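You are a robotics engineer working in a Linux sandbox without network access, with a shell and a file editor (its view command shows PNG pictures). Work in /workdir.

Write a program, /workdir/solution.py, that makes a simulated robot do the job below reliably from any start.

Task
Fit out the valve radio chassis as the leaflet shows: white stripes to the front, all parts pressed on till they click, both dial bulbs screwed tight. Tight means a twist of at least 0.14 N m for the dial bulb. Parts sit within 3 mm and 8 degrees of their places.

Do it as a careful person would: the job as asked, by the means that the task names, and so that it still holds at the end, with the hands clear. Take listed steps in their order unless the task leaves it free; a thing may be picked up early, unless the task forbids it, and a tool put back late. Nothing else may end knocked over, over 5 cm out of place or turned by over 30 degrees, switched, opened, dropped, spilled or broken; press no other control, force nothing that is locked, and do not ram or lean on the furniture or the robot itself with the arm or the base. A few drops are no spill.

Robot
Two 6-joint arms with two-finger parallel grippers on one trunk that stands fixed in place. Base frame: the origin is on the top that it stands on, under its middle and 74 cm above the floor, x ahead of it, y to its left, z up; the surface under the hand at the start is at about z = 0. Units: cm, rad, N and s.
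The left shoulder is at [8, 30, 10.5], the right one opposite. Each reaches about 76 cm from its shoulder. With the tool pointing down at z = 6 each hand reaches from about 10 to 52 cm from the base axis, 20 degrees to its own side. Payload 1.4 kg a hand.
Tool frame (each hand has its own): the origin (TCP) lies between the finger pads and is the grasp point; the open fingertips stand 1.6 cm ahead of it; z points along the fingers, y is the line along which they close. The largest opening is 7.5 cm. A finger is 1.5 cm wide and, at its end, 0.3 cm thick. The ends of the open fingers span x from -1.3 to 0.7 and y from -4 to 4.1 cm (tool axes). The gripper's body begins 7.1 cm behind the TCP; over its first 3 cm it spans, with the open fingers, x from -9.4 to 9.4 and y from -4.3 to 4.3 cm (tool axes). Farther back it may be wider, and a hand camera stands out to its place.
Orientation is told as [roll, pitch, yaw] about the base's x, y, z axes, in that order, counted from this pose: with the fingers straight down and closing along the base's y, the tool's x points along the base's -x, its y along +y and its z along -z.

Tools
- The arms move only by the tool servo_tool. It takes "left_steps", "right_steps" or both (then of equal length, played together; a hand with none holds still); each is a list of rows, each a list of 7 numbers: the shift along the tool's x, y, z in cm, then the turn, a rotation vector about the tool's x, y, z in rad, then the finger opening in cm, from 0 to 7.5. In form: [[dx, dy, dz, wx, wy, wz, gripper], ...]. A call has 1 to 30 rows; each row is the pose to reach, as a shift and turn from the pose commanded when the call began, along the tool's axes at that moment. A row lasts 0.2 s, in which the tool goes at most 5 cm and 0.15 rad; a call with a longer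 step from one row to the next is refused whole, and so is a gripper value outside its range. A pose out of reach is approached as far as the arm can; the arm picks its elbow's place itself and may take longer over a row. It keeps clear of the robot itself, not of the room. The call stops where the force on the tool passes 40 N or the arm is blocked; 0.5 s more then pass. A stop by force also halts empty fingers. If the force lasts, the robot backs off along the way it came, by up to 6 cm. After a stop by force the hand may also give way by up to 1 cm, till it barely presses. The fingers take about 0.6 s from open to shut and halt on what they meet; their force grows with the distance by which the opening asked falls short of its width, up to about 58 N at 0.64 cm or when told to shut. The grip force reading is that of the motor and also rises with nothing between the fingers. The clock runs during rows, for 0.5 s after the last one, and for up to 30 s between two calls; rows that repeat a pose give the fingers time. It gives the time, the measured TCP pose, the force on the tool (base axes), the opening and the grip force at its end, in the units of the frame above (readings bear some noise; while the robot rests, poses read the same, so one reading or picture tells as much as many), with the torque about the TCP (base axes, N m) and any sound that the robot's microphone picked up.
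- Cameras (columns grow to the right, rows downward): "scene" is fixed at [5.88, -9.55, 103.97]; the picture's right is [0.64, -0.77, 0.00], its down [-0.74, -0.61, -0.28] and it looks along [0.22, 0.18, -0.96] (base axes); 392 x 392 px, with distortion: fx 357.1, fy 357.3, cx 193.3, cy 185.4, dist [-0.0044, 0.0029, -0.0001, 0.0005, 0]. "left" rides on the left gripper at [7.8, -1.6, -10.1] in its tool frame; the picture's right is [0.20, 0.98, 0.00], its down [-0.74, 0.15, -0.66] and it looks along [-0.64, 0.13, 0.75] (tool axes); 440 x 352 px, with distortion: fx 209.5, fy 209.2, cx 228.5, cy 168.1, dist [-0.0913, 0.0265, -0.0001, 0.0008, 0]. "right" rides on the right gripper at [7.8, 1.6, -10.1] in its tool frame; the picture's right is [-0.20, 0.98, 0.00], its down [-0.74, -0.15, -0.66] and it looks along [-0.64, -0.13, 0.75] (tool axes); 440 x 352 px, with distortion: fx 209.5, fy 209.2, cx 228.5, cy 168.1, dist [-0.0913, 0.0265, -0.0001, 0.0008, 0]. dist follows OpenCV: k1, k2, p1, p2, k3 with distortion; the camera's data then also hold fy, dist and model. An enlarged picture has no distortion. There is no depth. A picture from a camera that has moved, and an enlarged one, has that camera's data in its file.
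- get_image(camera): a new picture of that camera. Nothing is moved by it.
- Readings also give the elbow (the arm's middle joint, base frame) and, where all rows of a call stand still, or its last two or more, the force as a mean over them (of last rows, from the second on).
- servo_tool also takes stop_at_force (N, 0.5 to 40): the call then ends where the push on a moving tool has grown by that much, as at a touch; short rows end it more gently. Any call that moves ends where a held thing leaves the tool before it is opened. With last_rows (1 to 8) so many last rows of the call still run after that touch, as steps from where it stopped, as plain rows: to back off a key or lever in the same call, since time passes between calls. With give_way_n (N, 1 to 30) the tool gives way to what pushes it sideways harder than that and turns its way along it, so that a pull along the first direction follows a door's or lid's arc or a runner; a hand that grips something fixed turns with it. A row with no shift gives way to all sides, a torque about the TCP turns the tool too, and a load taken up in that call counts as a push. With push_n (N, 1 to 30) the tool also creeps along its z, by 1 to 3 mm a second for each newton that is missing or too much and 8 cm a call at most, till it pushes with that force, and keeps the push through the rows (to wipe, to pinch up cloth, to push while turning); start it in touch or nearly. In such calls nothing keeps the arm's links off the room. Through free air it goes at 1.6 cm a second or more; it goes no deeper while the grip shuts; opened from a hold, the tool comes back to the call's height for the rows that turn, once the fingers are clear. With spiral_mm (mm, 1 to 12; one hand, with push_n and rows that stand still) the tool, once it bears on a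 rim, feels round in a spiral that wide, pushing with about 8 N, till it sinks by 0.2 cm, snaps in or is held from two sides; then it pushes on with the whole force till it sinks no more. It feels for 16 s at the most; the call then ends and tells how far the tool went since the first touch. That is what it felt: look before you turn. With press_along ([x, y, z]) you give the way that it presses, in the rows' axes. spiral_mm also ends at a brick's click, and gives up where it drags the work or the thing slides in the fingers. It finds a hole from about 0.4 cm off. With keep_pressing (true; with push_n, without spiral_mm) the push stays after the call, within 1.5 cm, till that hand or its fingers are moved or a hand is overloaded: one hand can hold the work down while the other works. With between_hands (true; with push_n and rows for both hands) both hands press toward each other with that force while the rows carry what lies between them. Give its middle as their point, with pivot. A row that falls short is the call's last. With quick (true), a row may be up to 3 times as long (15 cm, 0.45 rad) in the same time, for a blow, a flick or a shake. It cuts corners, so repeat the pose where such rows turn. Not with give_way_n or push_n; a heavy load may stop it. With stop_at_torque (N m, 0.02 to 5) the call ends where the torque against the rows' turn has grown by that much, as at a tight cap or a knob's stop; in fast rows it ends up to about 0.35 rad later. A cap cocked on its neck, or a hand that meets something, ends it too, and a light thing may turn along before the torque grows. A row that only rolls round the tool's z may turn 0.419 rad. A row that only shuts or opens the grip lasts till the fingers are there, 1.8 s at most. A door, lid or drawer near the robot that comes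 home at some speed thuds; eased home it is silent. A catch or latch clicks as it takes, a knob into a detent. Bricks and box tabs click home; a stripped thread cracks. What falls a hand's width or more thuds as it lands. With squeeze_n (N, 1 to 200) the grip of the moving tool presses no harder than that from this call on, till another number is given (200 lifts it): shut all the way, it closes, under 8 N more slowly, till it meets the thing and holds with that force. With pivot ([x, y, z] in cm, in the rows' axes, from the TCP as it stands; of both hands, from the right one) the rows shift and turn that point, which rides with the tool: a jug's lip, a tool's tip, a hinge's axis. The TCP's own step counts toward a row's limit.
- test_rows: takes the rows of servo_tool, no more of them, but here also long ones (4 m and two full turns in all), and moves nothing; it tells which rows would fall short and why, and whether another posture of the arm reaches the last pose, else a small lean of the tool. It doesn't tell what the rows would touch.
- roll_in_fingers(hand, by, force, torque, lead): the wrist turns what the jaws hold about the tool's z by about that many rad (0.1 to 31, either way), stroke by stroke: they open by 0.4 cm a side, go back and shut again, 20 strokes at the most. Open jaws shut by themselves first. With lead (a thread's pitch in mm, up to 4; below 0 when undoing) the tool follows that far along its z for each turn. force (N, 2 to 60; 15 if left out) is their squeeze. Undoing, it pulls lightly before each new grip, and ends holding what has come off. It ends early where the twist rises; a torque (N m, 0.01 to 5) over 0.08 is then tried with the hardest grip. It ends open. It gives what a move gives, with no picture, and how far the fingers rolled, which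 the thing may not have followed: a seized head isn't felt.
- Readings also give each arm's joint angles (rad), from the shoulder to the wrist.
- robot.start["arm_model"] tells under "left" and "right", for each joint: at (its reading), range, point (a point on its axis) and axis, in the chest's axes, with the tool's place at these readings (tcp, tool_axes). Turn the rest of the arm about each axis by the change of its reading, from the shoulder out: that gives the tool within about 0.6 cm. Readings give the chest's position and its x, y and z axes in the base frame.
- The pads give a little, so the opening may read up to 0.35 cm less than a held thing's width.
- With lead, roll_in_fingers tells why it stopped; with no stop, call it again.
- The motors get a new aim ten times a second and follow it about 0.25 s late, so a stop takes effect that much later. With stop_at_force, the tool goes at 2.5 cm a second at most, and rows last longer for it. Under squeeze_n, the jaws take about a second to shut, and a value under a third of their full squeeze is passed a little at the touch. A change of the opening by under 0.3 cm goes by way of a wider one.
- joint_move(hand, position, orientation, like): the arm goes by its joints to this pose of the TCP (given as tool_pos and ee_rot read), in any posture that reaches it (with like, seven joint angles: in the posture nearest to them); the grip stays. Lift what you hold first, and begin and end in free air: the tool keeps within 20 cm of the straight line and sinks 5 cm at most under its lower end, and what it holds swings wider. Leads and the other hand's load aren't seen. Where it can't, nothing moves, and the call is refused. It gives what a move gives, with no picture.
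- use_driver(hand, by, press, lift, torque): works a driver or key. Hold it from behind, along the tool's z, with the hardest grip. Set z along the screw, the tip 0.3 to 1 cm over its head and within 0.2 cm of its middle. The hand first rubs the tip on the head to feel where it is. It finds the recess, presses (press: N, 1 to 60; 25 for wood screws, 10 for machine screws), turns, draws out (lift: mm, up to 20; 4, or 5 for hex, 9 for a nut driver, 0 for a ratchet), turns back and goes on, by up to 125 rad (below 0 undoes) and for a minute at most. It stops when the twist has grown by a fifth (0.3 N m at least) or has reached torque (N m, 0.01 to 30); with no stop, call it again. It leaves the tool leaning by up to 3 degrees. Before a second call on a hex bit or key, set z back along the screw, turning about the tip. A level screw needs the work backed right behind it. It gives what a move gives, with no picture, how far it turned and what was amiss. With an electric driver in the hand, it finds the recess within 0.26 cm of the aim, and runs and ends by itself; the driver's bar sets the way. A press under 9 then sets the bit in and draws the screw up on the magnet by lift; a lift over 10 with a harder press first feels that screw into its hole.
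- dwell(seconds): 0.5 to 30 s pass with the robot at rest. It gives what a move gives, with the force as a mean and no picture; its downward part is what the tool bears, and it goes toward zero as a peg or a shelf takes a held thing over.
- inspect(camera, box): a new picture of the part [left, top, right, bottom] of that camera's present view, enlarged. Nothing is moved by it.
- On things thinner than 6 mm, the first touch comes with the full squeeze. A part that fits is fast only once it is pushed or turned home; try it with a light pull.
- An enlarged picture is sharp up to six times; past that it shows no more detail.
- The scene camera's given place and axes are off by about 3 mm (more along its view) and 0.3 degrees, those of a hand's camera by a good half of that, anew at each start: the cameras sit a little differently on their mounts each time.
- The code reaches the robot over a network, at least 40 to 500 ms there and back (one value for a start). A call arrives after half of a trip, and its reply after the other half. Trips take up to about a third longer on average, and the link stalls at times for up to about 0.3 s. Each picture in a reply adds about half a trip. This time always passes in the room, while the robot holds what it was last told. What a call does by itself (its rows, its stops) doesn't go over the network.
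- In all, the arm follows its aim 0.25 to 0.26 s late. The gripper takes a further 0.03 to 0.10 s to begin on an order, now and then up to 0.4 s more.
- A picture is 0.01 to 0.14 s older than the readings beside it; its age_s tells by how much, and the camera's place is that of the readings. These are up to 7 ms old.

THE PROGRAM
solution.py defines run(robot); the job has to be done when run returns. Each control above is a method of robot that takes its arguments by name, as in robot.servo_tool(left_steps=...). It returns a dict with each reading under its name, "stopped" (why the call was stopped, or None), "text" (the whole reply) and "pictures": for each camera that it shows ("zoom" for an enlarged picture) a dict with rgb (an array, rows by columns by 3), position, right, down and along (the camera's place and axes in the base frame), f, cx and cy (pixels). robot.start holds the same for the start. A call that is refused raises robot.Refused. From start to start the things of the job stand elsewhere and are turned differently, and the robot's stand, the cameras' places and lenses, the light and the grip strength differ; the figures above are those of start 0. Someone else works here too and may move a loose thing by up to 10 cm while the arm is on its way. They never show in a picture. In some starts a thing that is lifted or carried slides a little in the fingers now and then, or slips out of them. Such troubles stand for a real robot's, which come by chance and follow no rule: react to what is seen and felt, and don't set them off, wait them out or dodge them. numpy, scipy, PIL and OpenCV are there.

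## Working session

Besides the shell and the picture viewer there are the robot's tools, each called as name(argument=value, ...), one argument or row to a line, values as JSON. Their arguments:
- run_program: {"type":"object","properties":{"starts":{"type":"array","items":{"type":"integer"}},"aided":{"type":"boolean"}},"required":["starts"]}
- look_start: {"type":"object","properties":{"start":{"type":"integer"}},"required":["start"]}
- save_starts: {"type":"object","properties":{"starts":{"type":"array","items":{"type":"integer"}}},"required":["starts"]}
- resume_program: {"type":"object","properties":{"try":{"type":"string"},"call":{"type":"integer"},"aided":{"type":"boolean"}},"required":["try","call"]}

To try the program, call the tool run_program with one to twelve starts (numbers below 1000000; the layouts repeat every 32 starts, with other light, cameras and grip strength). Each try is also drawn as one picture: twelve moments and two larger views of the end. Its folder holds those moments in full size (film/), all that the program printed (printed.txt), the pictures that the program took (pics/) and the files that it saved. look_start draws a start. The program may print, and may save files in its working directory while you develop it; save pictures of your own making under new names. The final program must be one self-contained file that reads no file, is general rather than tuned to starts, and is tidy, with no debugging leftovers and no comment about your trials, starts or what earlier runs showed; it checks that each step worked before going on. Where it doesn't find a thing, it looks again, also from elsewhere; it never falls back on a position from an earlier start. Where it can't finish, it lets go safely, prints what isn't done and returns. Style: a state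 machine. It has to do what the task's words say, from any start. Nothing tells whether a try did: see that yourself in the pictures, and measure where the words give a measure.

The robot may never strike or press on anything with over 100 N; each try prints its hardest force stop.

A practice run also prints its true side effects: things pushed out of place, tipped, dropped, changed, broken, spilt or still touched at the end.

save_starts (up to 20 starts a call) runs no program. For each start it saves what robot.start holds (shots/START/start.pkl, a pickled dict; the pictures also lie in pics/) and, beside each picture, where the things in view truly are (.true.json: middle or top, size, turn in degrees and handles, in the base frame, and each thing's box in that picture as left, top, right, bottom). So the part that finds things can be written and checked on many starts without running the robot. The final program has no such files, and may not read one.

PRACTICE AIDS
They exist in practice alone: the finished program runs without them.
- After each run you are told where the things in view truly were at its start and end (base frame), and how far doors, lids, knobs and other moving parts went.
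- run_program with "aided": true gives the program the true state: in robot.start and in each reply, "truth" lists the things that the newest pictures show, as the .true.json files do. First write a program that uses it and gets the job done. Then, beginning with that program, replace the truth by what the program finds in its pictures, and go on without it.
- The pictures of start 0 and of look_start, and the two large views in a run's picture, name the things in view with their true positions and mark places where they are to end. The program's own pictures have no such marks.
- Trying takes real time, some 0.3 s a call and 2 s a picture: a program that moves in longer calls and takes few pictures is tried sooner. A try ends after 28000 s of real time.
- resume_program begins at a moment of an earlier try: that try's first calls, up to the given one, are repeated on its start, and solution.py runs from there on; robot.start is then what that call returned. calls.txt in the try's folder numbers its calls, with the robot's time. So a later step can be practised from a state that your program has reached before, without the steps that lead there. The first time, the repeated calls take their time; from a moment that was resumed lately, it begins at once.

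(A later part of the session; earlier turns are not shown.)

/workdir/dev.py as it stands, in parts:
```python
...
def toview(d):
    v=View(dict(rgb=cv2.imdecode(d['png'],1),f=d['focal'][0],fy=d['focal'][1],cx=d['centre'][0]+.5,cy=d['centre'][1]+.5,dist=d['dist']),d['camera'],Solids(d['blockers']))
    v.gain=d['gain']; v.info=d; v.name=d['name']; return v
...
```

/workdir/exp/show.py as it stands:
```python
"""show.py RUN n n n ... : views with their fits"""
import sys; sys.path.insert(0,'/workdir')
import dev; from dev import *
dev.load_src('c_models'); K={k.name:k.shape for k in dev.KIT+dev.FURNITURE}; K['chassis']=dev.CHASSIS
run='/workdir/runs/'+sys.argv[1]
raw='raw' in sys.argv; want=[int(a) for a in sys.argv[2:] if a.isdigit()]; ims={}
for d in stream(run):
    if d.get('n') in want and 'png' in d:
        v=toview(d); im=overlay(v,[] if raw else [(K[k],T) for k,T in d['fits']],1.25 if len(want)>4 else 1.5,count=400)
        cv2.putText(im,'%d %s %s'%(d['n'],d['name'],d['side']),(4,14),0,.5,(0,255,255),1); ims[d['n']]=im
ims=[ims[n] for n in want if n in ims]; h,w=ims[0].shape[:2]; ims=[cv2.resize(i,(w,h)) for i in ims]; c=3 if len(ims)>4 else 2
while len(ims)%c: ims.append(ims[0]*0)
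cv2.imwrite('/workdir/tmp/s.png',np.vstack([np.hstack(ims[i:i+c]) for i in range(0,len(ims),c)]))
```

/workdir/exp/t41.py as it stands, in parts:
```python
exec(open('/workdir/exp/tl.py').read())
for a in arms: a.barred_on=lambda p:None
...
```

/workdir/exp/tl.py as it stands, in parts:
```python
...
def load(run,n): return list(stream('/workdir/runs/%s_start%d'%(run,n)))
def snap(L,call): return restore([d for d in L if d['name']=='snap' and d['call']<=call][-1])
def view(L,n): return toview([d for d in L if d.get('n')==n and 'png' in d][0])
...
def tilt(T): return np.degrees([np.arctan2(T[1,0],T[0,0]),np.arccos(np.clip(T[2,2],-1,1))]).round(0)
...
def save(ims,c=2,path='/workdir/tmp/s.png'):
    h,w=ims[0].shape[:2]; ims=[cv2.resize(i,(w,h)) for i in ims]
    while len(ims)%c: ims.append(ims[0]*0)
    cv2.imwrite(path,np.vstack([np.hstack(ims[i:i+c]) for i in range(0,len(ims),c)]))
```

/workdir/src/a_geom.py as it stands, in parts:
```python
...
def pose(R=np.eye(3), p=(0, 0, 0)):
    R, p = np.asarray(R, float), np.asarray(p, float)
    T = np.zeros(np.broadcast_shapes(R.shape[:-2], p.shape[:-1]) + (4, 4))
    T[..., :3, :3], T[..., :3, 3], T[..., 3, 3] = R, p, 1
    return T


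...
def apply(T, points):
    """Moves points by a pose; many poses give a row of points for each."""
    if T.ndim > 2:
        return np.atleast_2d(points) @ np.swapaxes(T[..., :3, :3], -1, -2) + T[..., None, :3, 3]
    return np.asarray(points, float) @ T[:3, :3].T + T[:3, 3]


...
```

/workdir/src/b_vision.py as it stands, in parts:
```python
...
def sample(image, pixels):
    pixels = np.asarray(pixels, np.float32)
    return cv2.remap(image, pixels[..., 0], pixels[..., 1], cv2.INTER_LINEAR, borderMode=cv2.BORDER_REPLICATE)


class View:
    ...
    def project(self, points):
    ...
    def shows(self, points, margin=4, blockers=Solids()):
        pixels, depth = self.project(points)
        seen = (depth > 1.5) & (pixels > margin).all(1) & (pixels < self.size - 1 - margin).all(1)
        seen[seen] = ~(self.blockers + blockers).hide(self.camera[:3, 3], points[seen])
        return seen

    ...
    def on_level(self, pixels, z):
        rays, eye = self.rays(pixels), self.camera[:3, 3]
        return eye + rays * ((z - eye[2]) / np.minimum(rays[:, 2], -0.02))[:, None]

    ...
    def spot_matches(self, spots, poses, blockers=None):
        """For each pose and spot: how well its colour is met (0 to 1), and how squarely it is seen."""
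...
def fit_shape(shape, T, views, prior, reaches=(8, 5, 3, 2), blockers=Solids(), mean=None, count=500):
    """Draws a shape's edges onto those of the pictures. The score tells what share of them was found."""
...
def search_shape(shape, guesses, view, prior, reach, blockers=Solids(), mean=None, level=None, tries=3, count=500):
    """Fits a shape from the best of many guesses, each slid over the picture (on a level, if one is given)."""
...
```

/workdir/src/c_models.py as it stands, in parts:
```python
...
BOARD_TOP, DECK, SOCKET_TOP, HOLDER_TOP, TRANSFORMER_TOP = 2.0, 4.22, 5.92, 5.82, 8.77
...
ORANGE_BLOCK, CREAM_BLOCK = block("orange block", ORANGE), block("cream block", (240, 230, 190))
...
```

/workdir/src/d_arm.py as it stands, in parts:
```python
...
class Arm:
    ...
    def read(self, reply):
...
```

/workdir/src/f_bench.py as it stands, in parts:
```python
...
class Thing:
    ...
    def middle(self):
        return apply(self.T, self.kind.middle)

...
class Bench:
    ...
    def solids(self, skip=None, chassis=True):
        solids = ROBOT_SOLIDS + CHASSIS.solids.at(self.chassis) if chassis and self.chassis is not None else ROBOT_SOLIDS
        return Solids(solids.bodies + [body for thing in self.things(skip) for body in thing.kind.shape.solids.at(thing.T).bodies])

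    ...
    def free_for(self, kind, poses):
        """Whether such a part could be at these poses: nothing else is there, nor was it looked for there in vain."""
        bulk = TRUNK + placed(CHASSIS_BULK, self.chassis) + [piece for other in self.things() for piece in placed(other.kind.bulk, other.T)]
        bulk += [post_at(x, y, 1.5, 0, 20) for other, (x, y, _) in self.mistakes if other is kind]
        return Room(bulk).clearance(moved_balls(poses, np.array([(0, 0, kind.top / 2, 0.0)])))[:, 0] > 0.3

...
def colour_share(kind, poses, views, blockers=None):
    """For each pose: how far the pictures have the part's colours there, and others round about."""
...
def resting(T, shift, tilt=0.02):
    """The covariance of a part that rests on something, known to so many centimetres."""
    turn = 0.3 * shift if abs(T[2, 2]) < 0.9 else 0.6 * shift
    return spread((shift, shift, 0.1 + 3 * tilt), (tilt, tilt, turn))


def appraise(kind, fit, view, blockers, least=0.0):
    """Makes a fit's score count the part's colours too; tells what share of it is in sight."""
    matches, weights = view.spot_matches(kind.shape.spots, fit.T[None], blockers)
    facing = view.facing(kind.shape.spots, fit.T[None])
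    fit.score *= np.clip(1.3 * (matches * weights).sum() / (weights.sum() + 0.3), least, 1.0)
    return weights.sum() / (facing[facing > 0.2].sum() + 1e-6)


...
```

View /workdir/tmp/s.png

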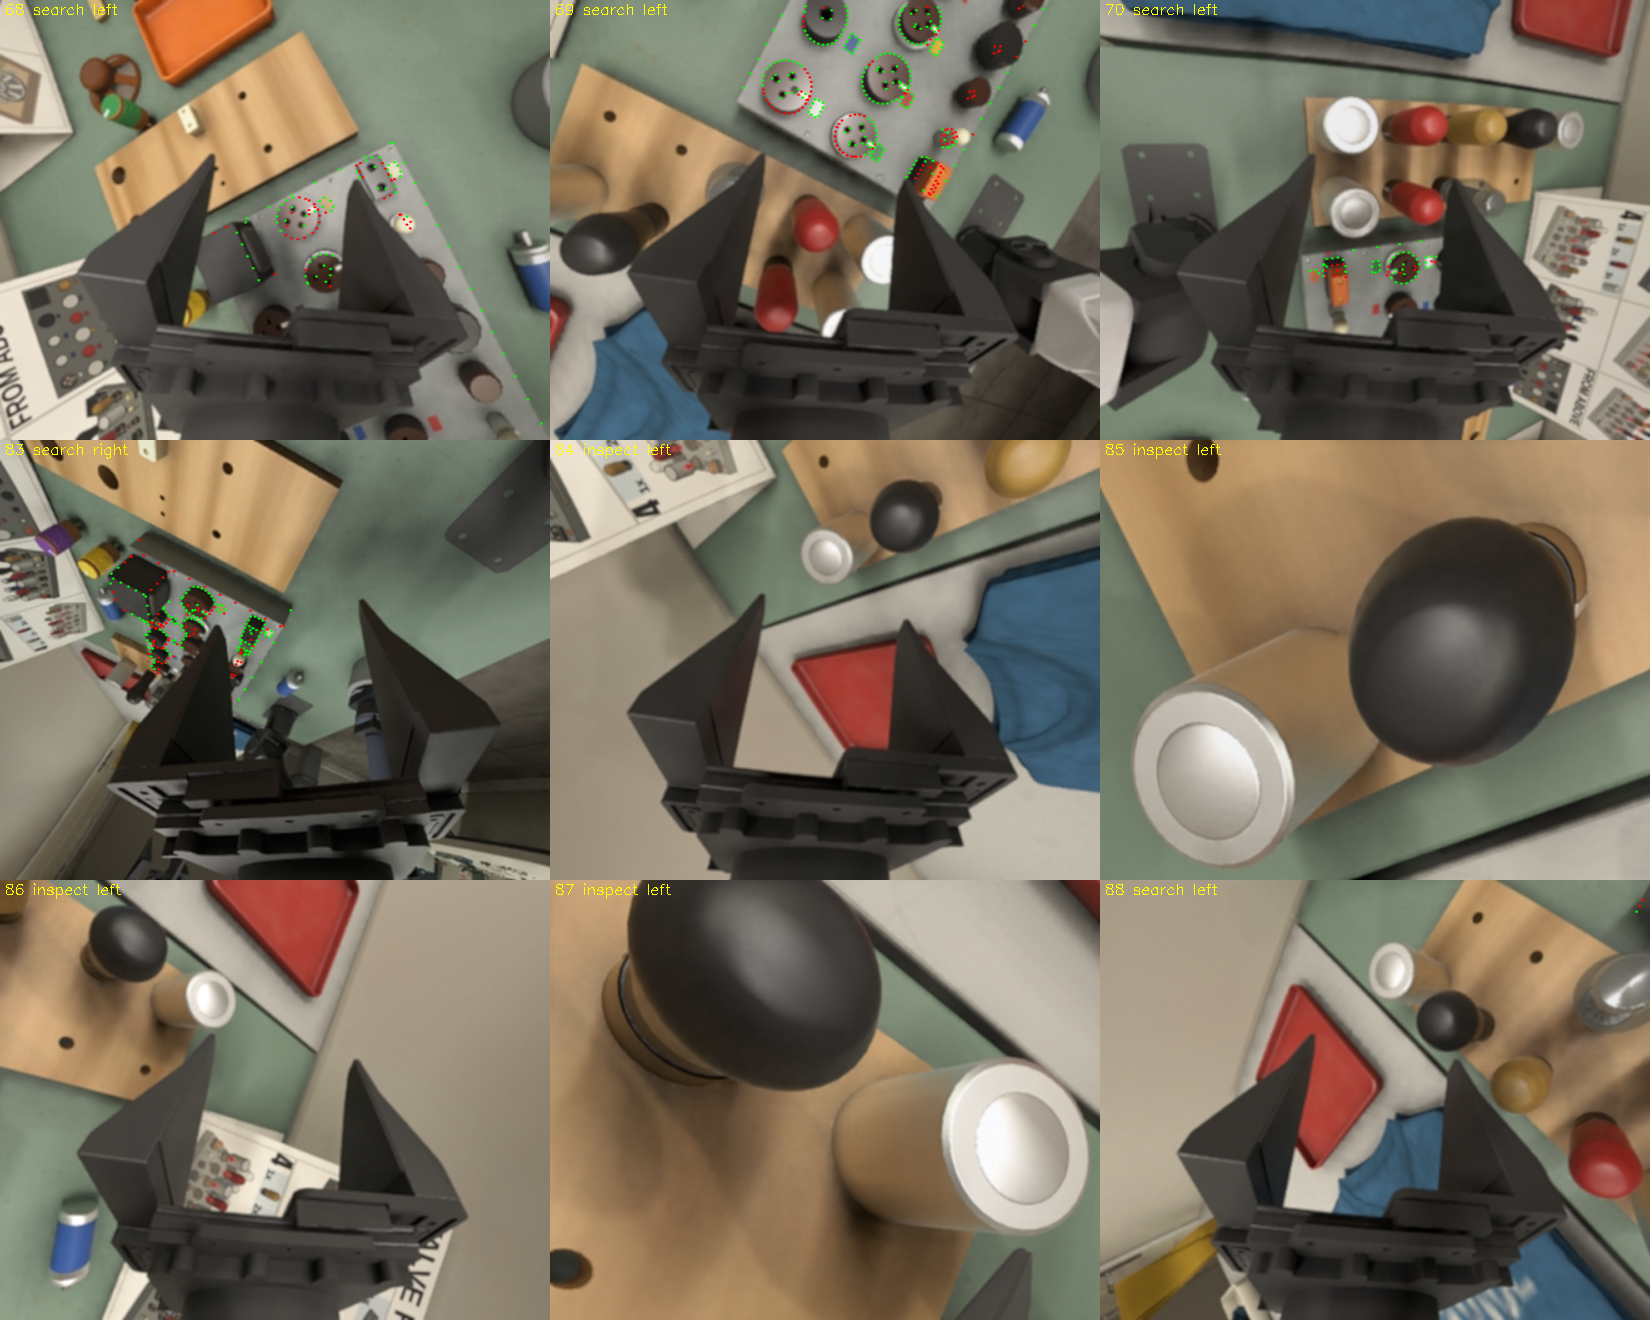

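```bash
cd /workdir && cat > exp/t121.py <<'EOF'
exec(open('/workdir/exp/tl.py').read())
run,n=sys.argv[1],int(sys.argv[2]); P=np.array(eval(sys.argv[3])); L=load(run,n); ims=[]
lo,hi=(int(a) for a in sys.argv[4:6]) if len(sys.argv)>4 else (0,9999)
for d in L:
    if 'png' in d and lo<=d['n']<=hi and d.get('side'):
        v=toview(d)
        if v.shows(P[None],20)[0]:
            px,dep=v.project(P[None]); r=3.2*v.focal[0]/dep[0]
            M=np.array([[r/110,0,px[0,0]-r],[0,r/110,px[0,1]-r]])
            im=cv2.warpAffine(np.ascontiguousarray(v.rgb[...,::-1]).astype(np.uint8),M,(220,220),flags=cv2.INTER_CUBIC|cv2.WARP_INVERSE_MAP)
            cv2.putText(im,'%d %s'%(d['n'],d['name']),(2,12),0,.45,(0,255,255),1); ims.append((-r,d['n'],im))
ims=sorted(sorted(ims,key=lambda t:t[0])[:12],key=lambda t:t[1]); save([i[2] for i in ims],6)
EOF
python - <<'EOF'
exec(open('/workdir/exp/tl.py').read())
L=load('032',55); v=view(L,68); print(v.on_level([(190/1.25,120/1.25)],4.2)); b=snap(L,475)
for f in b.furniture: print(f.kind.name,f.T[:3,3].round(1),tilt(f.T))
EOF
grep -n "block\|BLOCK" src/c_models.py; grep -n "def rests" -A14 src/c_models.py; ls -d runs/*start23
```

```text
[[ 33.822 -16.528   4.2  ]]
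leaflet [53.2 11.9  0. ] [0. 0.]
leaflet [ 53.2 -49.4   0. ] [-0.  0.]
board [ 34.4 -13.6  -0. ] [-0.  0.]
rack [34.4 38.2 -0. ] [1. 0.]
tray [ 28.1 -30.5  -0. ] [-0.  0.]
speaker basket [ 44.2 -30.9   0. ] [-3.  0.]
12:def block_at(low, high):
27:    s, bulk = Shape(), [block_at((-10.5, -16.5, 0), (10.5, 16.5, DECK)), block_at((4.9, -16.0, 0), (10.0, -10.0, 8.85))]
58:        bulk += [block_at(low, high), post_at(FRONT_ROW, 9.6 * side, 0.8, DECK, HOLDER_TOP)]
89:    return Furniture(name, s, [block_at((-16, -6.7, 0), (16, 6.7, BOARD_TOP))], usual, (16, 6.7, BOARD_TOP))
98:    walls = [block_at((-a, y - 0.3, 0), (a, y + 0.3, z)) for y in (0.3 - b, b - 0.3)]
99:    walls += [block_at((x - 0.3, -b, 0), (x + 0.3, b, z)) for x in (0.3 - a, a - 0.3)]
100:    return Furniture("tray", s, walls + [block_at((-a, -b, 0), (a, b, 0.6))], usual)
119:    return Furniture("leaflet", s, placed([block_at((-0.05, -21.2, 0), (13, 21.2, 30.8))], lean), usual)
122:COIL_HOLES, BLOCK_HOLES, BULB_HOLES = [(12.8, 3.5), (12.8, -3.5), (6.4, 3.5)], [(0, 3.5), (0, -3.5)], [(-6.4, 3.5), (-6.4, -3.5)]
123:VALVE_HOLES, CAPACITOR_HOLES = [(6.4, 3.5)] + BLOCK_HOLES + BULB_HOLES, [(12.8, -3.5), (6.4, -3.5)]
124:BOARD = plank("board", (5.0, -25.6, 0), {1.15: COIL_HOLES, 0.55: BULB_HOLES, 0.27: [(x, y + d) for x, y in BLOCK_HOLES for d in (0.95, -0.95)]})
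133:LYING, BLOCK_FLIP = rot_y(np.pi / 2), pose(rot(np.pi * EX), 1.94 * EZ)
252:def block(name, colour):
265:    kind.bulk = [block_at((-0.8, -1.6, 0), (0.8, 1.6, 1.9)), block_at((-0.2, -1.16, -1.5), (0.2, 1.16, 0))]
269:    kind.holes = BOARD, BLOCK_HOLES
270:    kind.erect = np.concatenate([TURNS[:12] @ BLOCK_FLIP, TURNS @ pose(rot(np.pi / 2 * EX), 1.6 * EZ)])
274:def block_pins():
289:ORANGE_BLOCK, CREAM_BLOCK = block("orange block", ORANGE), block("cream block", (240, 230, 190))
290:BLOCKS, BLOCK_PINS = (ORANGE_BLOCK, CREAM_BLOCK), block_pins()
291:LOOKALIKES = (RED_VALVE, GOLD_VALVE, GREEN_COIL, YELLOW_COIL, PURPLE_COIL) + BLOCKS
297:          (ORANGE_BLOCK, (FRONT_ROW, 14.0, SOCKET_TOP)), (CREAM_BLOCK, (FRONT_ROW, -14.0, SOCKET_TOP))],
310:         **{kind: (*kind.holes, LIES) for kind in (CAPACITOR, ORANGE_BLOCK, CREAM_BLOCK)},
157:    def rests(self, upright):
158-        """How it stands or lies on a level, turned every way that looks different, its middle over the origin."""
159-        poses = self.erect if upright else TURNS @ self.lying
160-        return shifted(poses, -apply(poses, self.middle)[:, 0] * (1, 1, 0))
161-
162-
163-def add_pins(s, places, radius, length, weight=1.0):
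164-    for x, y in places:
165-        s.lathe(x, y, [(radius - 0.08, -length, None, False), (radius, 0.15 - length, None, None), (radius, 0, None, None)], weight, 16)
166-
167-
168-def valve(name, colour, glass, height):
169-    s = Shape()
170-    s.lathe(0, 0, [(1.525, 0, VALVE_BASE, False), (1.525, 2.15, VALVE_BASE, True)])
171-    s.lathe(0, 0, [(r, z, colour, False if k else None) for k, (r, z) in enumerate(glass)])
runs/023_start23
runs/025_start23
```

```bash
cd /workdir && python exp/t121.py 032 55 "(33.8,-16.5,4.0)" 0 111; sed -n 128,160p src/c_models.py; sed -n 250,313p src/c_models.py; python exp/sum.py 025 23 | cut -c1-200
```

```text
# ---------------------------------------------------------------- the parts
# A part's origin is the middle of its body's underside; z runs up its axis and -x through its stripe.
AZIMUTHS = 24
TURNS = pose(rot_z(np.arange(AZIMUTHS) * 2 * np.pi / AZIMUTHS))
LYING, BLOCK_FLIP = rot_y(np.pi / 2), pose(rot(np.pi * EX), 1.94 * EZ)


class Kind:
    """A kind of part: how it looks, how it may lie, and where it may be held.

    Going to its seat, it is among other things from `rise` above it, has to be well aligned from `entry` above it,
    and is pressed on with `push` at the most.
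    """

    def __init__(self, name, shape, colour, middle, profile, tail, heights, backs, turns=AZIMUTHS, stripe=None):
        self.name, self.shape, self.colour, self.middle = name, shape.done(), colour, np.array([0, 0, middle])
        self.radius, self.top, self.tail = max(r for r, _ in profile), profile[-1][1], tail
        self.heights, self.backs, self.turns = heights, backs, turns
        self.entry, self.rise, self.lift, self.push = tail, tail, max(tail + 0.4, 1.3), 24
        self.stripe = None if stripe is None else np.array(stripe, float)
        self.bulk = [post_at(0, 0, r, low, high) for (r, high), low in zip(profile, [-tail] + [z for _, z in profile])]
        levels = np.linspace(self.radius - tail, self.top - self.radius, 4)
        self.balls = np.array([(0, 0, z, self.radius) for z in levels])
        self.widths = np.full(AZIMUTHS, 2 * self.radius)
        self.lying, self.erect = pose(LYING, self.radius * EZ), pose(p=[tail * EZ])
        self.stands, self.holes = True, (None, [])
        self.pinches = [((0, 0, z), EY, 2 * self.radius) for z in np.linspace(0.2, 0.8, 5) * self.top]

    def rests(self, upright):
        """How it stands or lies on a level, turned every way that looks different, its middle over the origin."""
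        poses = self.erect if upright else TURNS @ self.lying
        return shifted(poses, -apply(poses, self.middle)[:, 0] * (1, 1, 0))


def block(name, colour):
    s = Shape()
    s.rounded_box((-0.8, -1.6, 0), (0.8, 1.6, 1.94), 0.21, colour)
    add_pins(s, [(0, 0.95), (0, -0.95)], 0.19, 1.5, 0.5)
    for y in (0.95, -0.95):
        s.disc(0, y, 1.95, 0.19, BRASS, colour)
    s.tint([(0, y, z) for y in (0.95, -0.95) for z in (-0.6, -1.1)], EX, METAL)
    s.tint([(0, y, z) for y in (0.95, -0.95) for z in (-0.6, -1.1)], -EX, METAL)
    for side in (1, -1):
        s.tint([(0.8 * side, y, z) for y in (-1.1, 0, 1.1) for z in (0.45, 1.45)], side * EX, colour)
        s.tint([(0, 1.6 * side, z) for z in (0.5, 1.4)], side * EY, colour)
        s.tint([(0, y, 0.95 + 0.95 * side) for y in (-0.4, 0.4)], side * EZ, colour)
    kind = Kind(name, s, colour, 0.95, [(1.8, 1.9)], 1.5, [0.8, 1.0], [0.95, 1.15, 1.35, 1.55], 2)
    kind.bulk = [block_at((-0.8, -1.6, 0), (0.8, 1.6, 1.9)), block_at((-0.2, -1.16, -1.5), (0.2, 1.16, 0))]
    kind.balls = np.array([(0, y, z, r) for y in (-0.96, 0.96) for z, r in ((0.95, 1.05), (-1.2, 0.3))])
    kind.widths, kind.lying, kind.stands = np.array([3.2, 1.6, 3.2, 1.6]), pose(LYING, 0.8 * EZ), False
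    kind.pinches = [((0, 0, z), EY, 3.2) for z in (0.25, 0.7, 1.2, 1.65)] + [((0, y, 0.23), EZ, 3.35) for y in (0.95, -0.95)]
    kind.holes = BOARD, BLOCK_HOLES
    kind.erect = np.concatenate([TURNS[:12] @ BLOCK_FLIP, TURNS @ pose(rot(np.pi / 2 * EX), 1.6 * EZ)])
    return kind


def block_pins():
    s = Shape()
    add_pins(s, [(0, 0.95), (0, -0.95)], 0.19, 1.5)
    s.bodies.append(box_planes((-0.8, -1.6, 0), (0.8, 1.6, 1.94)))
    return s.done()


STRAIGHT_GLASS = ((1.44, 2.15), (1.70, 3.2), (1.70, 7.55), (1.14, 8.62), (0.37, 9.0))
RED_VALVE = valve("red valve", (165, 45, 38), STRAIGHT_GLASS, 6.8)
GOLD_VALVE = valve("gold valve", (175, 130, 55), STRAIGHT_GLASS, 6.8)
BLACK_VALVE = valve("black valve", (52, 49, 46), ((1.41, 2.15), (1.45, 3.2), (2.1, 6.65), (2.06, 7.7), (1.43, 8.97), (0.43, 9.4)), 7.4)
CLEAR_VALVE = valve("clear valve", None, ((1.4, 2.15), (1.5, 3.25), (2.05, 6.0), (1.95, 6.8), (1.36, 8.26), (1.34, 9.15), (0.5, 9.9)), 6.6)
GREEN_COIL, YELLOW_COIL = coil("green coil", (65, 140, 65)), coil("yellow coil", (225, 180, 45))
PURPLE_COIL, CAPACITOR = coil("purple coil", (125, 68, 145)), capacitor("capacitor", (65, 95, 160))
BROWN_KNOB, BLACK_KNOB = knob("brown knob", (72, 46, 36), 1.28), knob("black knob", (50, 48, 45), 1.88)
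ORANGE_BLOCK, CREAM_BLOCK = block("orange block", ORANGE), block("cream block", (240, 230, 190))
BLOCKS, BLOCK_PINS = (ORANGE_BLOCK, CREAM_BLOCK), block_pins()
LOOKALIKES = (RED_VALVE, GOLD_VALVE, GREEN_COIL, YELLOW_COIL, PURPLE_COIL) + BLOCKS
CAN, BULB = can("screening can"), bulb("dial bulb", (218, 202, 160))

# The leaflet's steps: each part's kind and where its origin goes on the chassis. Low parts come before tall neighbours.
STEPS = [[(BULB, (FRONT_ROW, 9.6, 6.0)), (BULB, (FRONT_ROW, -9.6, 6.0)),
          (BROWN_KNOB, (FRONT_ROW, 4.9, 4.8)), (BROWN_KNOB, (FRONT_ROW, -4.9, 4.8)), (BLACK_KNOB, (FRONT_ROW, 0, 4.8)),
          (ORANGE_BLOCK, (FRONT_ROW, 14.0, SOCKET_TOP)), (CREAM_BLOCK, (FRONT_ROW, -14.0, SOCKET_TOP))],
         [(CAPACITOR, (BACK_ROW, 1.0, SOCKET_TOP)), (CAPACITOR, (BACK_ROW, 7.2, SOCKET_TOP)),
          (PURPLE_COIL, (MIDDLE_ROW, -8.4, SOCKET_TOP)), (YELLOW_COIL, (MIDDLE_ROW, 2.8, SOCKET_TOP)),
          (GREEN_COIL, (MIDDLE_ROW, 14.0, SOCKET_TOP)),
          (BLACK_VALVE, (BACK_ROW, -5.6, SOCKET_TOP)), (CLEAR_VALVE, (BACK_ROW, 13.5, SOCKET_TOP))],
         [(CAN, (MIDDLE_ROW, -8.4, DECK)), (CAN, (MIDDLE_ROW, 2.8, DECK)), (CAN, (MIDDLE_ROW, 14.0, DECK)),
          (GOLD_VALVE, (MIDDLE_ROW, -14.0, SOCKET_TOP)), (RED_VALVE, (MIDDLE_ROW, -2.8, SOCKET_TOP)),
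          (RED_VALVE, (MIDDLE_ROW, 8.4, SOCKET_TOP))]]
KIT = [kind for step in STEPS for kind, _ in step]
KINDS = list(dict.fromkeys(KIT))
# How a kit is laid out: where on which plank a kind may be, and on which levels it may stand (True) or lie (False).
LIES = [(0.0, False), (BOARD_TOP, False)]
USUAL = {**{kind: (*kind.holes, []) for kind in (RED_VALVE, GOLD_VALVE, BLACK_VALVE, CLEAR_VALVE, BULB)},
         **{kind: (*kind.holes, LIES) for kind in (CAPACITOR, ORANGE_BLOCK, CREAM_BLOCK)},
         **{kind: (BOARD, COIL_HOLES, LIES + [(0.0, True), (BOARD_TOP, True)]) for kind in (PURPLE_COIL, YELLOW_COIL, GREEN_COIL)},
         **{kind: (None, [], [(BOARD_TOP, True)]) for kind in (BLACK_KNOB, BROWN_KNOB)},
         CAN: (RACK, [(12.8, 3.5), (-12.8, 3.5), (-12.8, -3.5)], [(BOARD_TOP, True)])}
23: t1862 cpu171 done 20/20 56~ 53~ 48 45 37 55 43 42 41 39 42 42 43 46 36
    ok  orange block @682 92s: iagd iagnp
    ok  cream block @781 243s: iS iS iagnp
    ok  capacitor @1094 84s: iagd iagnp
    ok  purple coil @1186 65s: iag{hand doesnt get all way down}R iagnp
    ok  green coil @1309 164s: iagnp{stopped in row 8 right hand: arm w}Rnp{stopped in row 8 right hand: arm w}Rd iagnp
```

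View /workdir/tmp/s.png

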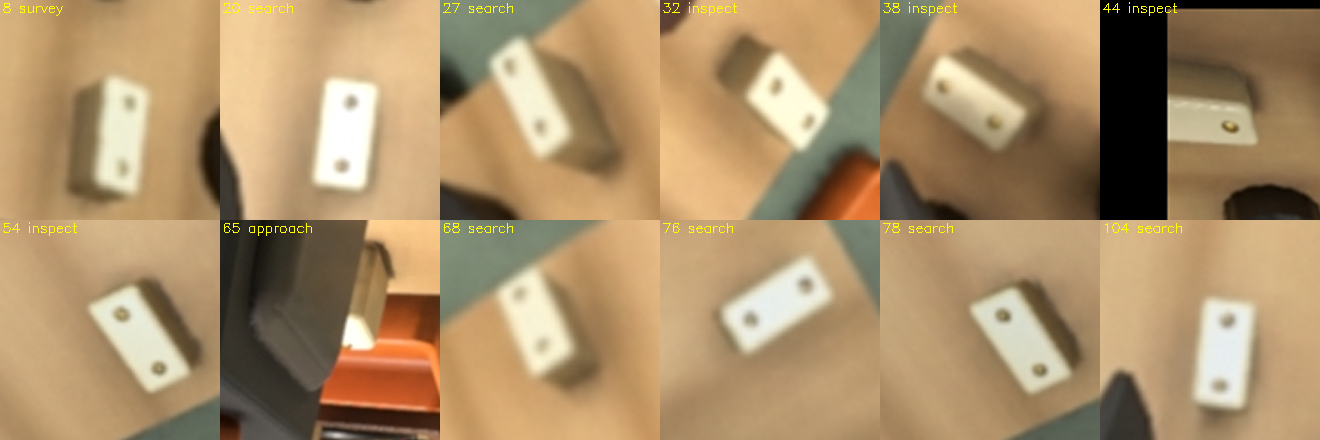

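```bash
cd /workdir && cat > exp/t122.py <<'EOF'
exec(open('/workdir/exp/tl.py').read())
L=load('032',55); b=snap(L,475); kind=CREAM_BLOCK
board=b.furniture[2]; T=board.T@pose(p=(0,-3.5,BOARD_TOP)); print(T[:3,3],tilt(T)); ims=[]
for p in b.parts:
    if np.linalg.norm(p.middle()-T[:3,3])<8: print('near',p.kind.name,p.T[:3,3])
print('free',b.free_for(kind,T[None]))
for n in (8,20,27,68,76,78,104):
    v=view(L,n); bl=b.solids()
    f=fit_shape(kind.shape,T,[v],resting(T,.5,.02),(5,3,2),bl,count=150); s=f.score; sh=appraise(kind,f,v,bl)
    m,w=v.spot_matches(kind.shape.spots,f.T[None],bl)
    g=search_shape(kind.shape,[T],v,resting(T,1,.02),25,bl,T,count=150); s2=g.score; appraise(kind,g,v,bl)
    print(n,'share %.2f edge %.2f final %.2f'%(colour_share(kind,T[None],[v],bl)[0],s,f.score),(f.T[:3,3]-T[:3,3]).round(2),'| search %.2f %.2f'%(s2,g.score),(g.T[:3,3]-T[:3,3]).round(2),v.gain.round(2))
    print('    ',[(round(float(a),2),round(float(c),1)) for a,c in zip(*[x[0] for x in v.spot_matches(kind.shape.spots,g.T[None],bl)]) if c>0])
EOF
python exp/t122.py; grep -n "def paint" -A22 src/b_vision.py;  grep -n "def spot_matches" -A16 src/b_vision.py; grep -n "def likeness" -A16 src/b_vision.py
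```

```text
[ 34.419 -17.106   1.999] [-0.  0.]
free [ True]
8 share 0.28 edge 0.43 final 0.18 [0.04 0.09 0.01] | search 0.43 0.18 [0.04 0.1  0.  ] [1. 1. 1.]
     [(0.84, 0.8), (0.84, 0.8), (0.0, 0.5), (0.19, 0.5), (0.0, 0.5), (0.3, 0.5), (0.0, 0.5), (0.19, 0.5), (0.0, 0.2), (0.06, 0.3)]
20 share 0.00 edge 0.80 final 0.03 [-0.09  0.01 -0.03] | search 0.80 0.03 [-0.09  0.01 -0.03] [1.08 1.09 1.14]
     [(0.03, 1.0), (0.03, 1.0)]
27 share 0.04 edge 0.40 final 0.04 [ 0.04 -0.15  0.02] | search 0.40 0.04 [ 0.05 -0.17  0.  ] [1.04 1.09 1.13]
     [(0.01, 0.5), (0.01, 0.5), (0.22, 0.6), (0.22, 0.6), (0.0, 0.5), (0.27, 0.5), (0.01, 0.5), (0.03, 0.5), (0.01, 0.5), (0.06, 0.5)]
68 share 0.26 edge 0.39 final 0.15 [-0.18 -0.1  -0.  ] | search 0.40 0.15 [-0.18 -0.1   0.  ] [1.04 1.09 1.13]
     [(0.01, 0.5), (0.37, 0.5), (0.37, 0.8), (0.37, 0.8), (0.01, 0.3), (0.2, 0.3), (0.01, 0.3), (0.89, 0.3), (0.01, 0.3), (0.85, 0.3)]
76 share -0.01 edge 0.64 final 0.02 [-0.06 -0.01 -0.01] | search 0.64 0.02 [-0.06 -0.01 -0.01] [1.08 1.09 1.14]
     [(0.03, 1.0), (0.03, 1.0)]
78 share 0.03 edge 0.51 final 0.06 [-0.07 -0.11 -0.01] | search 0.51 0.06 [-0.07 -0.12 -0.01] [1.08 1.09 1.14]
     [(0.01, 0.2), (0.25, 0.3), (0.01, 0.2), (0.03, 0.3), (0.0, 0.2), (0.04, 0.3), (0.17, 0.9), (0.1, 1.0)]
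104 share -0.01 edge 0.66 final 0.02 [-0.13 -0.01 -0.01] | search 0.67 0.02 [-0.14 -0.01 -0.02] [1.08 1.09 1.14]
     [(0.02, 1.0), (0.02, 1.0)]
248:    def paint(self, colour, where=slice(None)):
249-        """How much the pixels look like this colour."""
250-        if self.shades is None:
251-            self.shades = shades(cv2.GaussianBlur(self.rgb.astype(np.float32), (0, 0), 0.8) * self.gain)
252-        return likeness(tuple(int(c) for c in colour))[self.shades[where]]
253-
254-    def facing(self, spots, poses):
255-        eyes = apply(inv(poses), self.camera[:3, 3])
256-        return (unit(eyes - spots[:, :3]) * spots[:, 3:6]).sum(-1)
257-
258-    def spot_matches(self, spots, poses, blockers=None):
259-        """For each pose and spot: how well its colour is met (0 to 1), and how squarely it is seen."""
260-        points, facing = apply(poses, spots[:, :3]), self.facing(spots, poses)
261-        pixels, depth = self.project(points)
262-        seen = (facing > 0.2) & (depth > 1.5) & (pixels > 0).all(-1) & (pixels < self.size - 1).all(-1)
263-        if blockers is not None:
264-            seen[seen] = self.shows(points[seen], 0, blockers)
265-        x, y = np.rint(np.where(seen[..., None], pixels, 0)).astype(int).transpose(2, 0, 1)
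266-        matches = np.zeros(seen.shape)
267-        for colour in np.unique(spots[:, 6:], axis=0):
268-            k = (spots[:, 6:] == colour).all(1)
269-            matches[:, k] = self.paint(colour, (y[:, k], x[:, k]))
270-        return matches, seen * facing
258:    def spot_matches(self, spots, poses, blockers=None):
259-        """For each pose and spot: how well its colour is met (0 to 1), and how squarely it is seen."""
260-        points, facing = apply(poses, spots[:, :3]), self.facing(spots, poses)
261-        pixels, depth = self.project(points)
262-        seen = (facing > 0.2) & (depth > 1.5) & (pixels > 0).all(-1) & (pixels < self.size - 1).all(-1)
263-        if blockers is not None:
264-            seen[seen] = self.shows(points[seen], 0, blockers)
265-        x, y = np.rint(np.where(seen[..., None], pixels, 0)).astype(int).transpose(2, 0, 1)
266-        matches = np.zeros(seen.shape)
267-        for colour in np.unique(spots[:, 6:], axis=0):
268-            k = (spots[:, 6:] == colour).all(1)
269-            matches[:, k] = self.paint(colour, (y[:, k], x[:, k]))
270-        return matches, seen * facing
271-
272-    def gradients(self):
273-        if self.slopes is None:
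274-            smooth = cv2.GaussianBlur(self.rgb.astype(np.float32), (0, 0), 0.7)
189:def likeness(colour):
190-    """For each shade of the palette: how much it speaks for this colour rather than for the ground, from 0 to 1."""
191-    own = colour_density(colour)
192-    return (own / (own + 6e-6 + 0.5 * sum(density for other, density in GROUNDS.items() if other != colour))).astype(np.float32)
193-
194-
195-def shades(pixels):
196-    r, g, b = np.moveaxis(np.minimum(pixels, 255).astype(np.int32) >> 2, -1, 0)
197-    return r << 12 | g << 6 | b
198-
199-
200-def sample(image, pixels):
201-    pixels = np.asarray(pixels, np.float32)
202-    return cv2.remap(image, pixels[..., 0], pixels[..., 1], cv2.INTER_LINEAR, borderMode=cv2.BORDER_REPLICATE)
203-
204-
205-class View:
```

```bash
cd /workdir && sed -n 160,193p src/b_vision.py; python - <<'EOF'
exec(open('/workdir/exp/tl.py').read())
L=load('032',55); b=snap(L,475); kind=CREAM_BLOCK
board=b.furniture[2]; T=board.T@pose(p=(0,-3.5,BOARD_TOP))
for n in (8,20,27,32,38,54,68,76,78,104):
    v=view(L,n); bl=b.solids()
    f=fit_shape(kind.shape,T,[v],resting(T,.5,.02),(5,3,2),bl,count=150)
    P=apply(f.T,[(0,0,1.94),(.8,0,1),(-.8,0,1),(3,0,0),(-3,0,0)]); px=v.project(P)[0]
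    c=sample(v.rgb,px[None])[0]; print(n,v.gain.round(2),[tuple(x) for x in c.tolist()],'%.2f'%f.score)
EOF
```

```text
def box_planes(low, high):
    return np.vstack([np.c_[np.eye(3), -np.array(high, float)], np.c_[-np.eye(3), np.array(low, float)]])


# ---------------------------------------------------------------- pictures
MAT, WOOD = (130, 143, 121), (215, 168, 112)


PALETTE = np.stack(np.meshgrid(*[np.arange(1.5, 256, 4, dtype=np.float32)] * 3, indexing="ij"), -1).reshape(-1, 3)


def colour_density(colour):
    """How likely each shade of the palette is on a surface of this colour: in shadow, in the light, or glossy."""
    colour, density = np.array(colour, float), 0.0
    for share, light, gloss in ((0.35, 0.5, 0), (0.45, 0.95, 0), (0.2, 0.85, 50)):
        mean = np.minimum(light * colour + gloss, 248)
        covariance = 0.16 ** 2 * np.outer(colour, colour) + (9 + 0.5 * gloss) ** 2 + (2.5 + mean.max() / 50) ** 2 * np.eye(3)
        root = np.linalg.inv(np.linalg.cholesky(covariance)).astype(np.float32)
        off = (PALETTE - mean.astype(np.float32)) @ root.T
        density = density + share * np.linalg.det(root) * (1 + np.einsum("ij,ij->i", off, off) / 8) ** -5.5
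    return density


GROUNDS = {colour: colour_density(colour) for colour in (MAT, WOOD)}


@lru_cache(None)
def likeness(colour):
    """For each shade of the palette: how much it speaks for this colour rather than for the ground, from 0 to 1."""
    own = colour_density(colour)
    return (own / (own + 6e-6 + 0.5 * sum(density for other, density in GROUNDS.items() if other != colour))).astype(np.float32)

8 [1. 1. 1.] [(238, 240, 212), (239, 238, 212), (125, 105, 71), (193, 155, 105), (208, 171, 121)] 0.43
20 [1.08 1.09 1.14] [(254, 254, 255), (204, 191, 159), (225, 213, 181), (211, 174, 129), (240, 204, 155)] 0.80
27 [1.04 1.09 1.13] [(249, 245, 216), (197, 187, 153), (141, 114, 75), (203, 159, 105), (217, 172, 117)] 0.40
32 [1.04 1.09 1.13] [(255, 253, 222), (254, 246, 210), (170, 142, 98), (213, 167, 111), (233, 186, 130)] 0.42
38 [1.04 1.09 1.13] [(201, 184, 147), (177, 159, 126), (136, 111, 75), (141, 107, 70), (230, 186, 133)] 0.40
54 [1.08 1.09 1.14] [(232, 233, 211), (98, 77, 48), (232, 231, 205), (181, 150, 110), (196, 162, 118)] 0.50
68 [1.04 1.09 1.13] [(249, 243, 214), (248, 241, 208), (144, 118, 79), (213, 167, 112), (219, 175, 122)] 0.39
76 [1.08 1.09 1.14] [(233, 238, 234), (178, 159, 128), (201, 190, 162), (199, 165, 119), (193, 160, 118)] 0.64
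78 [1.08 1.09 1.14] [(217, 219, 200), (94, 75, 46), (218, 218, 193), (184, 152, 111), (186, 155, 114)] 0.51
104 [1.08 1.09 1.14] [(231, 237, 239), (166, 152, 123), (214, 204, 175), (200, 166, 122), (209, 178, 134)] 0.66
```

```bash
cd /workdir && grep -l seek_parts exp/*.py | xargs ls -t | head -4; f=$(grep -l seek_parts exp/t*.py | xargs ls -t | head -1); cat $f; ./lg 032 56 930 1410 | head -90
```

```text
exp/sv.py
exp/t20.py
exp/t15.py
exec(open('/workdir/dev.py').read()); load_src()
VERB=False
def DEBUG(kind,found):
    if found and VERB: print('    ',kind.name,len(found),' '.join('%.2f'%f.score for f in found))
def get(n):
    b=Bench()
    if os.path.exists(f'runs/012_start{n}'): V=load_views(f'runs/012_start{n}')[1:]; b.chassis=V[-1].info['C']
    else:
        L=list(stream(glob.glob(f'runs/01[34]_start{n}')[0])); V=[toview(d) for d in L if 'png' in d]; b.chassis=L[-1]['chassis']
    for side in('left','right'):
        W=[v for v in V if v.info['side']==side]; g=white_balance(W,b)
        for v in W: v.gain=g
    return V,b
def survey(n):
    V,b=get(n); t=time.process_time(); f=f'tmp/furn{n}.pk'
    if os.path.exists(f): b.furniture=[Thing(k,T) for k,T in zip(FURNITURE,pickle.load(open(f,'rb')))]
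    else:
        for k in FURNITURE: b.furniture.append(Thing(k,seek_furniture(k,V,b)))
        pickle.dump([x.T for x in b.furniture],open(f,'wb'))
        print(n,'furniture %.1fs'%(time.process_time()-t),' '.join('%.1f,%.1f,%.0f'%(*D[:2,3],np.degrees(np.arctan2(D[1,0],D[0,0]))) for D in [inv(f.kind.usual)@inv(b.chassis)@f.T for f in b.furniture]))
    t=time.process_time(); seek_parts(V,b)
    print(n,'parts %.1fs'%(time.process_time()-t),'missing',[k.name for k in USUAL if b.missing(k)],end=' ')
    pickle.dump(dict(chassis=b.chassis,furniture=[(FURNITURE.index(t.kind),t.T) for t in b.furniture],parts=[(t.kind.name,t.T,False) for t in b.parts]),open(f'tmp/bench{n}.pk','wb'))
    return V,b
def check(n,V,b):
    tr=start_truth(n,V); ch=[t for t in tr if 'chassis' in t['name']][0]; M=b.chassis@inv(pose(rot_z(np.radians(ch['yaw']+90)),(*ch['centre'][:2],0))); out=[]
    for p in b.parts:
        c=apply(inv(M),p.ends().mean(0)); same=[t for t in tr if t['name'][-3:]==p.kind.name[-3:] and p.kind.name[:3] in t['name']]
        d,t=min([(np.linalg.norm(t['centre']-c),t) for t in same]+[(99,None)],key=lambda x:x[0])
        s='%s %.2f'%(p.kind.name[:3]+p.kind.name[-3:],p.score)
        if d<2.5 or len(same)>=KIT.count(p.kind):
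            if d>.7 or p.score<.2 or (t['tilt']>45)!=(abs(p.T[2,2])<.7): out.append(s+' e%.1f'%d+(' WAY' if (t['tilt']>45)!=(abs(p.T[2,2])<.7) else ''))
        elif p.score<.2 or 'block' in p.kind.name: out.append(s+' at %.0f,%.0f,%.1f'%tuple(apply(inv(b.chassis),p.middle())))
    print('; '.join(out),flush=True)
if __name__=='__main__':
  VERB=len(sys.argv)<4
  for n in map(int,sys.argv[1:]):
    V,b=survey(n); check(n,V,b)
    mont([overlay(v,[(t.kind.shape,t.T) for t in b.things()],1.5,count=250) for v in V[6:]],f'tmp/det{n}.png',4,0.75)
CHECK t933 c472 v60
INSPECT t933 c472 v60 cream block
 best 0.65 n262 s0.7 view 62
 best 0.54 n285 s0.6 view 62
 pins 1 view 62
 sight_thing 0.65 n260 s0.3 view 62
 thing cream block True [48.36 1.18 0.75] [-171.35 90.32]
 plan cream block cost 6.82 stops 114 310
APPROACH t937 c476 v62
 sight_thing 0.77 n223 s0.8 view 63
 thing cream block True [48.45 1.27 0.73] [-158.93 90.08]
 pick left 332 of 800 z [0.19 -0.28 -0.94]
GRIP t949 c479 v63
 down [0.02 0.03 -0.01 -0.07 0.09 0.3 ] [0.3 -0.1 1.1]
 grip (0.0,) 3.09
 lifted F [-3.5 0.3 -1.1]
CARRY t960 c486 v63
 goal False None [37.06 0.44 9.57] [-90. 90.] q [-0.72 0.58 1.05 1.31 0.26 0.74]
SET_DOWN t963 c488 v63
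 load [0. 0. 0. 0. 0. 0.]
 pins 1 view 64
 align [0.5] off [-0.07 -0.1 0.64 -0.39 -0.23 -0.24] F [-1.5 0.7 -1.7] w 3.09
 lower [-0.3 0.06] off [-0.07 -0.13 -0.03 -0.3 -0.22 -0.31] F [1.7 -0.4 3.9] w 3.09
 lower [-0.7 0.06] off [-0.04 -0.14 -0.07 -0.32 -0.27 -0.09] F [1. -0.7 5.4] w 3.09
RELEASE t976 c496 v64
 grip (3.9899999999999998,) 4.0
 grip (7.5,) 7.48
INSPECT t983 c501 v64 cream block
 best 0.71 n279 s0.8 view 66
 best 0.53 n295 s0.8 view 66
 pins 1 view 66
 sight_thing 0.72 n280 s0.7 view 66
 thing cream block True [37.07 0.25 9.56] [111.26 91.13]
 plan cream block cost 3.51 stops 945 306
APPROACH t988 c505 v66
 sight_thing 0.51 n221 s0.9 view 67
 thing cream block True [36.92 0.2 9.56] [100.75 90.93]
 pick right 510 of 800 z [0.01 0.87 -0.49]
GRIP t1006 c510 v67
 down [0.02 0.03 0.05 -0.1 0.25 0.11] [-0.1 -0.9 1.2]
 grip (0.0,) 3.07
 lifted F [0.1 0.2 -1.7]
CARRY t1018 c517 v67
 goal True None [22.34 -1.24 5.92] [-1.05 0. ] q [1.41 0.07 1.96 1.07 0.51 -1.74]
INSERT t1024 c519 v67
 load [0. 0.04 0.2 0.05 0.1 -0.03]
 pins 0 view 68
 align [1.75] off [-0.02 -0.07 1.55 -0.08 0.03 -0.13] F [-0.3 0.3 -0.6] w 3.07
 load [0. 0. 0. 0. 0. 0.]
 pins 0 view 69
 align [1.75] off [0.04 0.07 2. 0.33 0.06 0.02] F [0.1 0.4 -0.3] w 3.07
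 lower [0.85 0.04 1.5 ] off [0.1 -0.06 1.25 0.08 -0.32 -0.17] F [-1.4 0.9 5.7] w 3.07
 stir [0.85 0.18] off [0.34 -0.13 0.98 -0.18 -0.72 -0.08] F [-0.2 1.9 0.4] w 3.07
PRESS t1049 c533 v69
 pressed False off [0.03 -0.64 -0.4 -1.96 -0.08 0.54] F [-0.41 0. 21.46] w 3.07
RELEASE t1062 c539 v69
 grip (3.9699999999999998,) 3.99
 grip (7.5,) 7.47
CHECK t1071 c544 v69
 FAILED cream block
INSPECT t1071 c545 v70 cream block
 best 0.70 n286 s0.2 view 72
 pins 0 view 72
 sight_thing 0.70 n286 s0.2 view 72
 thing cream block True [22.32 -1.26 5.95] [-0.71 0.05]
 plan cream block cost 0.75 direct 323 306
APPROACH t1074 c549 v72
 sight_thing 0.75 n273 s1.4 view 73
 thing cream block True [22.37 -1.11 6.09] [-0.98 0.63]
 pick left 27 of 800 z [-0. 0.01 -1. ]
GRIP t1089 c554 v73
 down [-0.06 -0. -0. -0.11 0.09 -0.08] [0.8 0.2 0.7]
 grip (0.0,) 1.49
 ## Mishap("the cream block doesn't come up")
RECOVER t1098 c559 v73
 grip (2.09,) 2.09
 grip (7.5,) 7.5
INSPECT t1106 c565 v73 cream block
 best 0.77 n273 s1.3 view 75
 pins 0 view 75
 sight_thing 0.42 n265 s1.0 view 75
 thing cream block True [22.95 -1.29 6.2 ] [-1.08 0.32]
 plan cream block cost 0.76 direct 332 308
APPROACH t1110 c569 v75
 sight_thing 0.47 n274 s2.7 view 76
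 thing cream block True [22.79 -1.15 6.53] [-1.05 0.65]
 pick left 24 of 800 z [-0.01 -0.01 -1. ]
GRIP t1115 c572 v76
 down [0.03 0.07 0. -0.09 0.02 0.08] [0. -1.7 1.4]
 grip (0.0,) 3.08
```

```bash
cd /workdir && ./lg 032 56 1115 1410 | grep -v "best\|grip (" | head -70; python - <<'EOF'
exec(open('/workdir/exp/tl.py').read())
L=load('032',56)
for d in L:
    if d['name']=='call' and 519<=d['call']<=640:
        t=d['r'].get('text','')
        for l in t.splitlines():
            if l.startswith('heard'): print(d['call'],l)
print([k for k in [d for d in L if d['name']=='call'][500]['r']])
EOF
python exp/show.py 032_start56 68 69 72 73 75 76 77 78 79
```

```text
GRIP t1115 c572 v76
 down [0.03 0.07 0. -0.09 0.02 0.08] [0. -1.7 1.4]
 lifted F [-0.7 0.7 -1.2]
CARRY t1125 c578 v76
 goal True None [22.34 -1.24 5.92] [-1.05 0. ] q [-0.96 0.4 1.42 1.34 0.02 -0.99]
INSERT t1126 c579 v76
 load [0.06 -0.02 -0.01 -0. 0.38 -0.36]
 pins 0 view 77
 align [1.75] off [0.05 -0.07 1.94 -0.42 -0.32 0.09] F [1.8 -3.1 0.8] w 3.08
 load [0.06 0.03 -0.01 0.02 0.51 -0.36]
 pins 0 view 78
 align [1.75] off [0.01 -0.02 1.72 0.08 0.06 -0.04] F [-1.1 1.4 -1. ] w 3.08
 lower [0.85 0.04 1.5 ] off [0.04 -0.05 0.94 -0.05 -0.06 -0.03] F [1.1 -1.3 3.7] w 3.08
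PRESS t1142 c592 v78
 pressed False off [0.06 0.12 0.51 0.29 -0.4 0.01] F [0.23 -0.31 25.81] w 3.08
RELEASE t1153 c598 v78
CHECK t1161 c603 v78
 FAILED cream block
INSPECT t1161 c604 v79 cream block
 pins 0 view 83
 sight_thing 0.51 n293 s1.9 view 83
 thing cream block True [22.16 -1.41 6.29] [-1.06 1.15]
 plan cream block cost 0.80 direct 318 310
APPROACH t1180 c614 v83
 sight_thing 0.27 n274 s4.2 view 84
 thing cream block True [22.2 -1.42 6.31] [0.89 1.19]
 pick right 20 of 800 z [0.02 -0.01 -1. ]
GRIP t1185 c617 v84
 down [0.01 -0.08 -0.07 -0.21 -0.07 0.08] [-0.8 -0.5 1. ]
 ## Mishap("the fingers don't have the cream block as they should")
RECOVER t1197 c626 v84
INSPECT t1205 c632 v84 cream block
SEARCH t1205 c632 v84
 missing []
INSPECT t1208 c635 v85 cream block
 pins 1 view 87
 sight_thing 0.43 n156 s0.5 view 87
 thing cream block True [23.92 -0.54 5. ] [-127.14 85.78]
 plan cream block cost 6.64 stops 15 310
APPROACH t1215 c639 v87
 sight_thing 0.09 n182 s0.5 view 88
 thing cream block False [23.92 -0.54 5. ] [-127.14 85.78]
 pick right 543 of 800 z [-0.55 0.46 -0.7 ]
INSPECT t1225 c642 v88 cream block
 pins 0 view 90
 pins 1 view 94
 sight_thing 0.38 n147 s0.1 view 94
 thing cream block True [23.85 -2.36 4.84] [-51.47 85.91]
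 plan cream block cost 11.06 stops 106 310
APPROACH t1251 c656 v94
 sight_thing 0.15 n183 s4.1 view 95
 thing cream block False [23.85 -2.36 4.84] [-51.47 85.91]
 pick left 3633 of 800 z [0.45 -0.45 -0.77]
INSPECT t1260 c659 v95 cream block
 pins 1 view 97
 sight_thing 0.43 n140 s0.2 view 97
 thing cream block True [24.05 -2.22 4.83] [-66.97 85.72]
 plan cream block cost inf stops 61 310
APPROACH t1265 c663 v97
 ## Mishap('no way to take hold of the cream block')
RECOVER t1265 c663 v97
INSPECT t1271 c664 v97 cream block
 pins 1 view 99
 sight_thing 0.39 n124 s0.2 view 99
 thing cream block True [24.51 -1.59 4.78] [-8.41 82.66]
 plan cream block cost 11.65 stops 113 310
APPROACH t1276 c668 v99
 sight_thing 0.21 n196 s1.6 view 100
 thing cream block False [24.51 -1.59 4.78] [-8.41 82.66]
 pick left 7265 of 800 z [0.6 0.12 -0.79]
['stopped', 'clock', 'left_tool_pos', 'left_ee_rot', 'left_force', 'left_torque', 'left_gripper_width', 'left_gripper_force', 'left_joint angles', 'left_elbow', 'right_tool_pos', 'right_ee_rot', 'right_force', 'right_torque', 'right_gripper_width', 'right_gripper_force', 'right_joint angles', 'right_elbow', "left joints allow a turn about the tool's z of", 'chest position', 'chest axes']
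```

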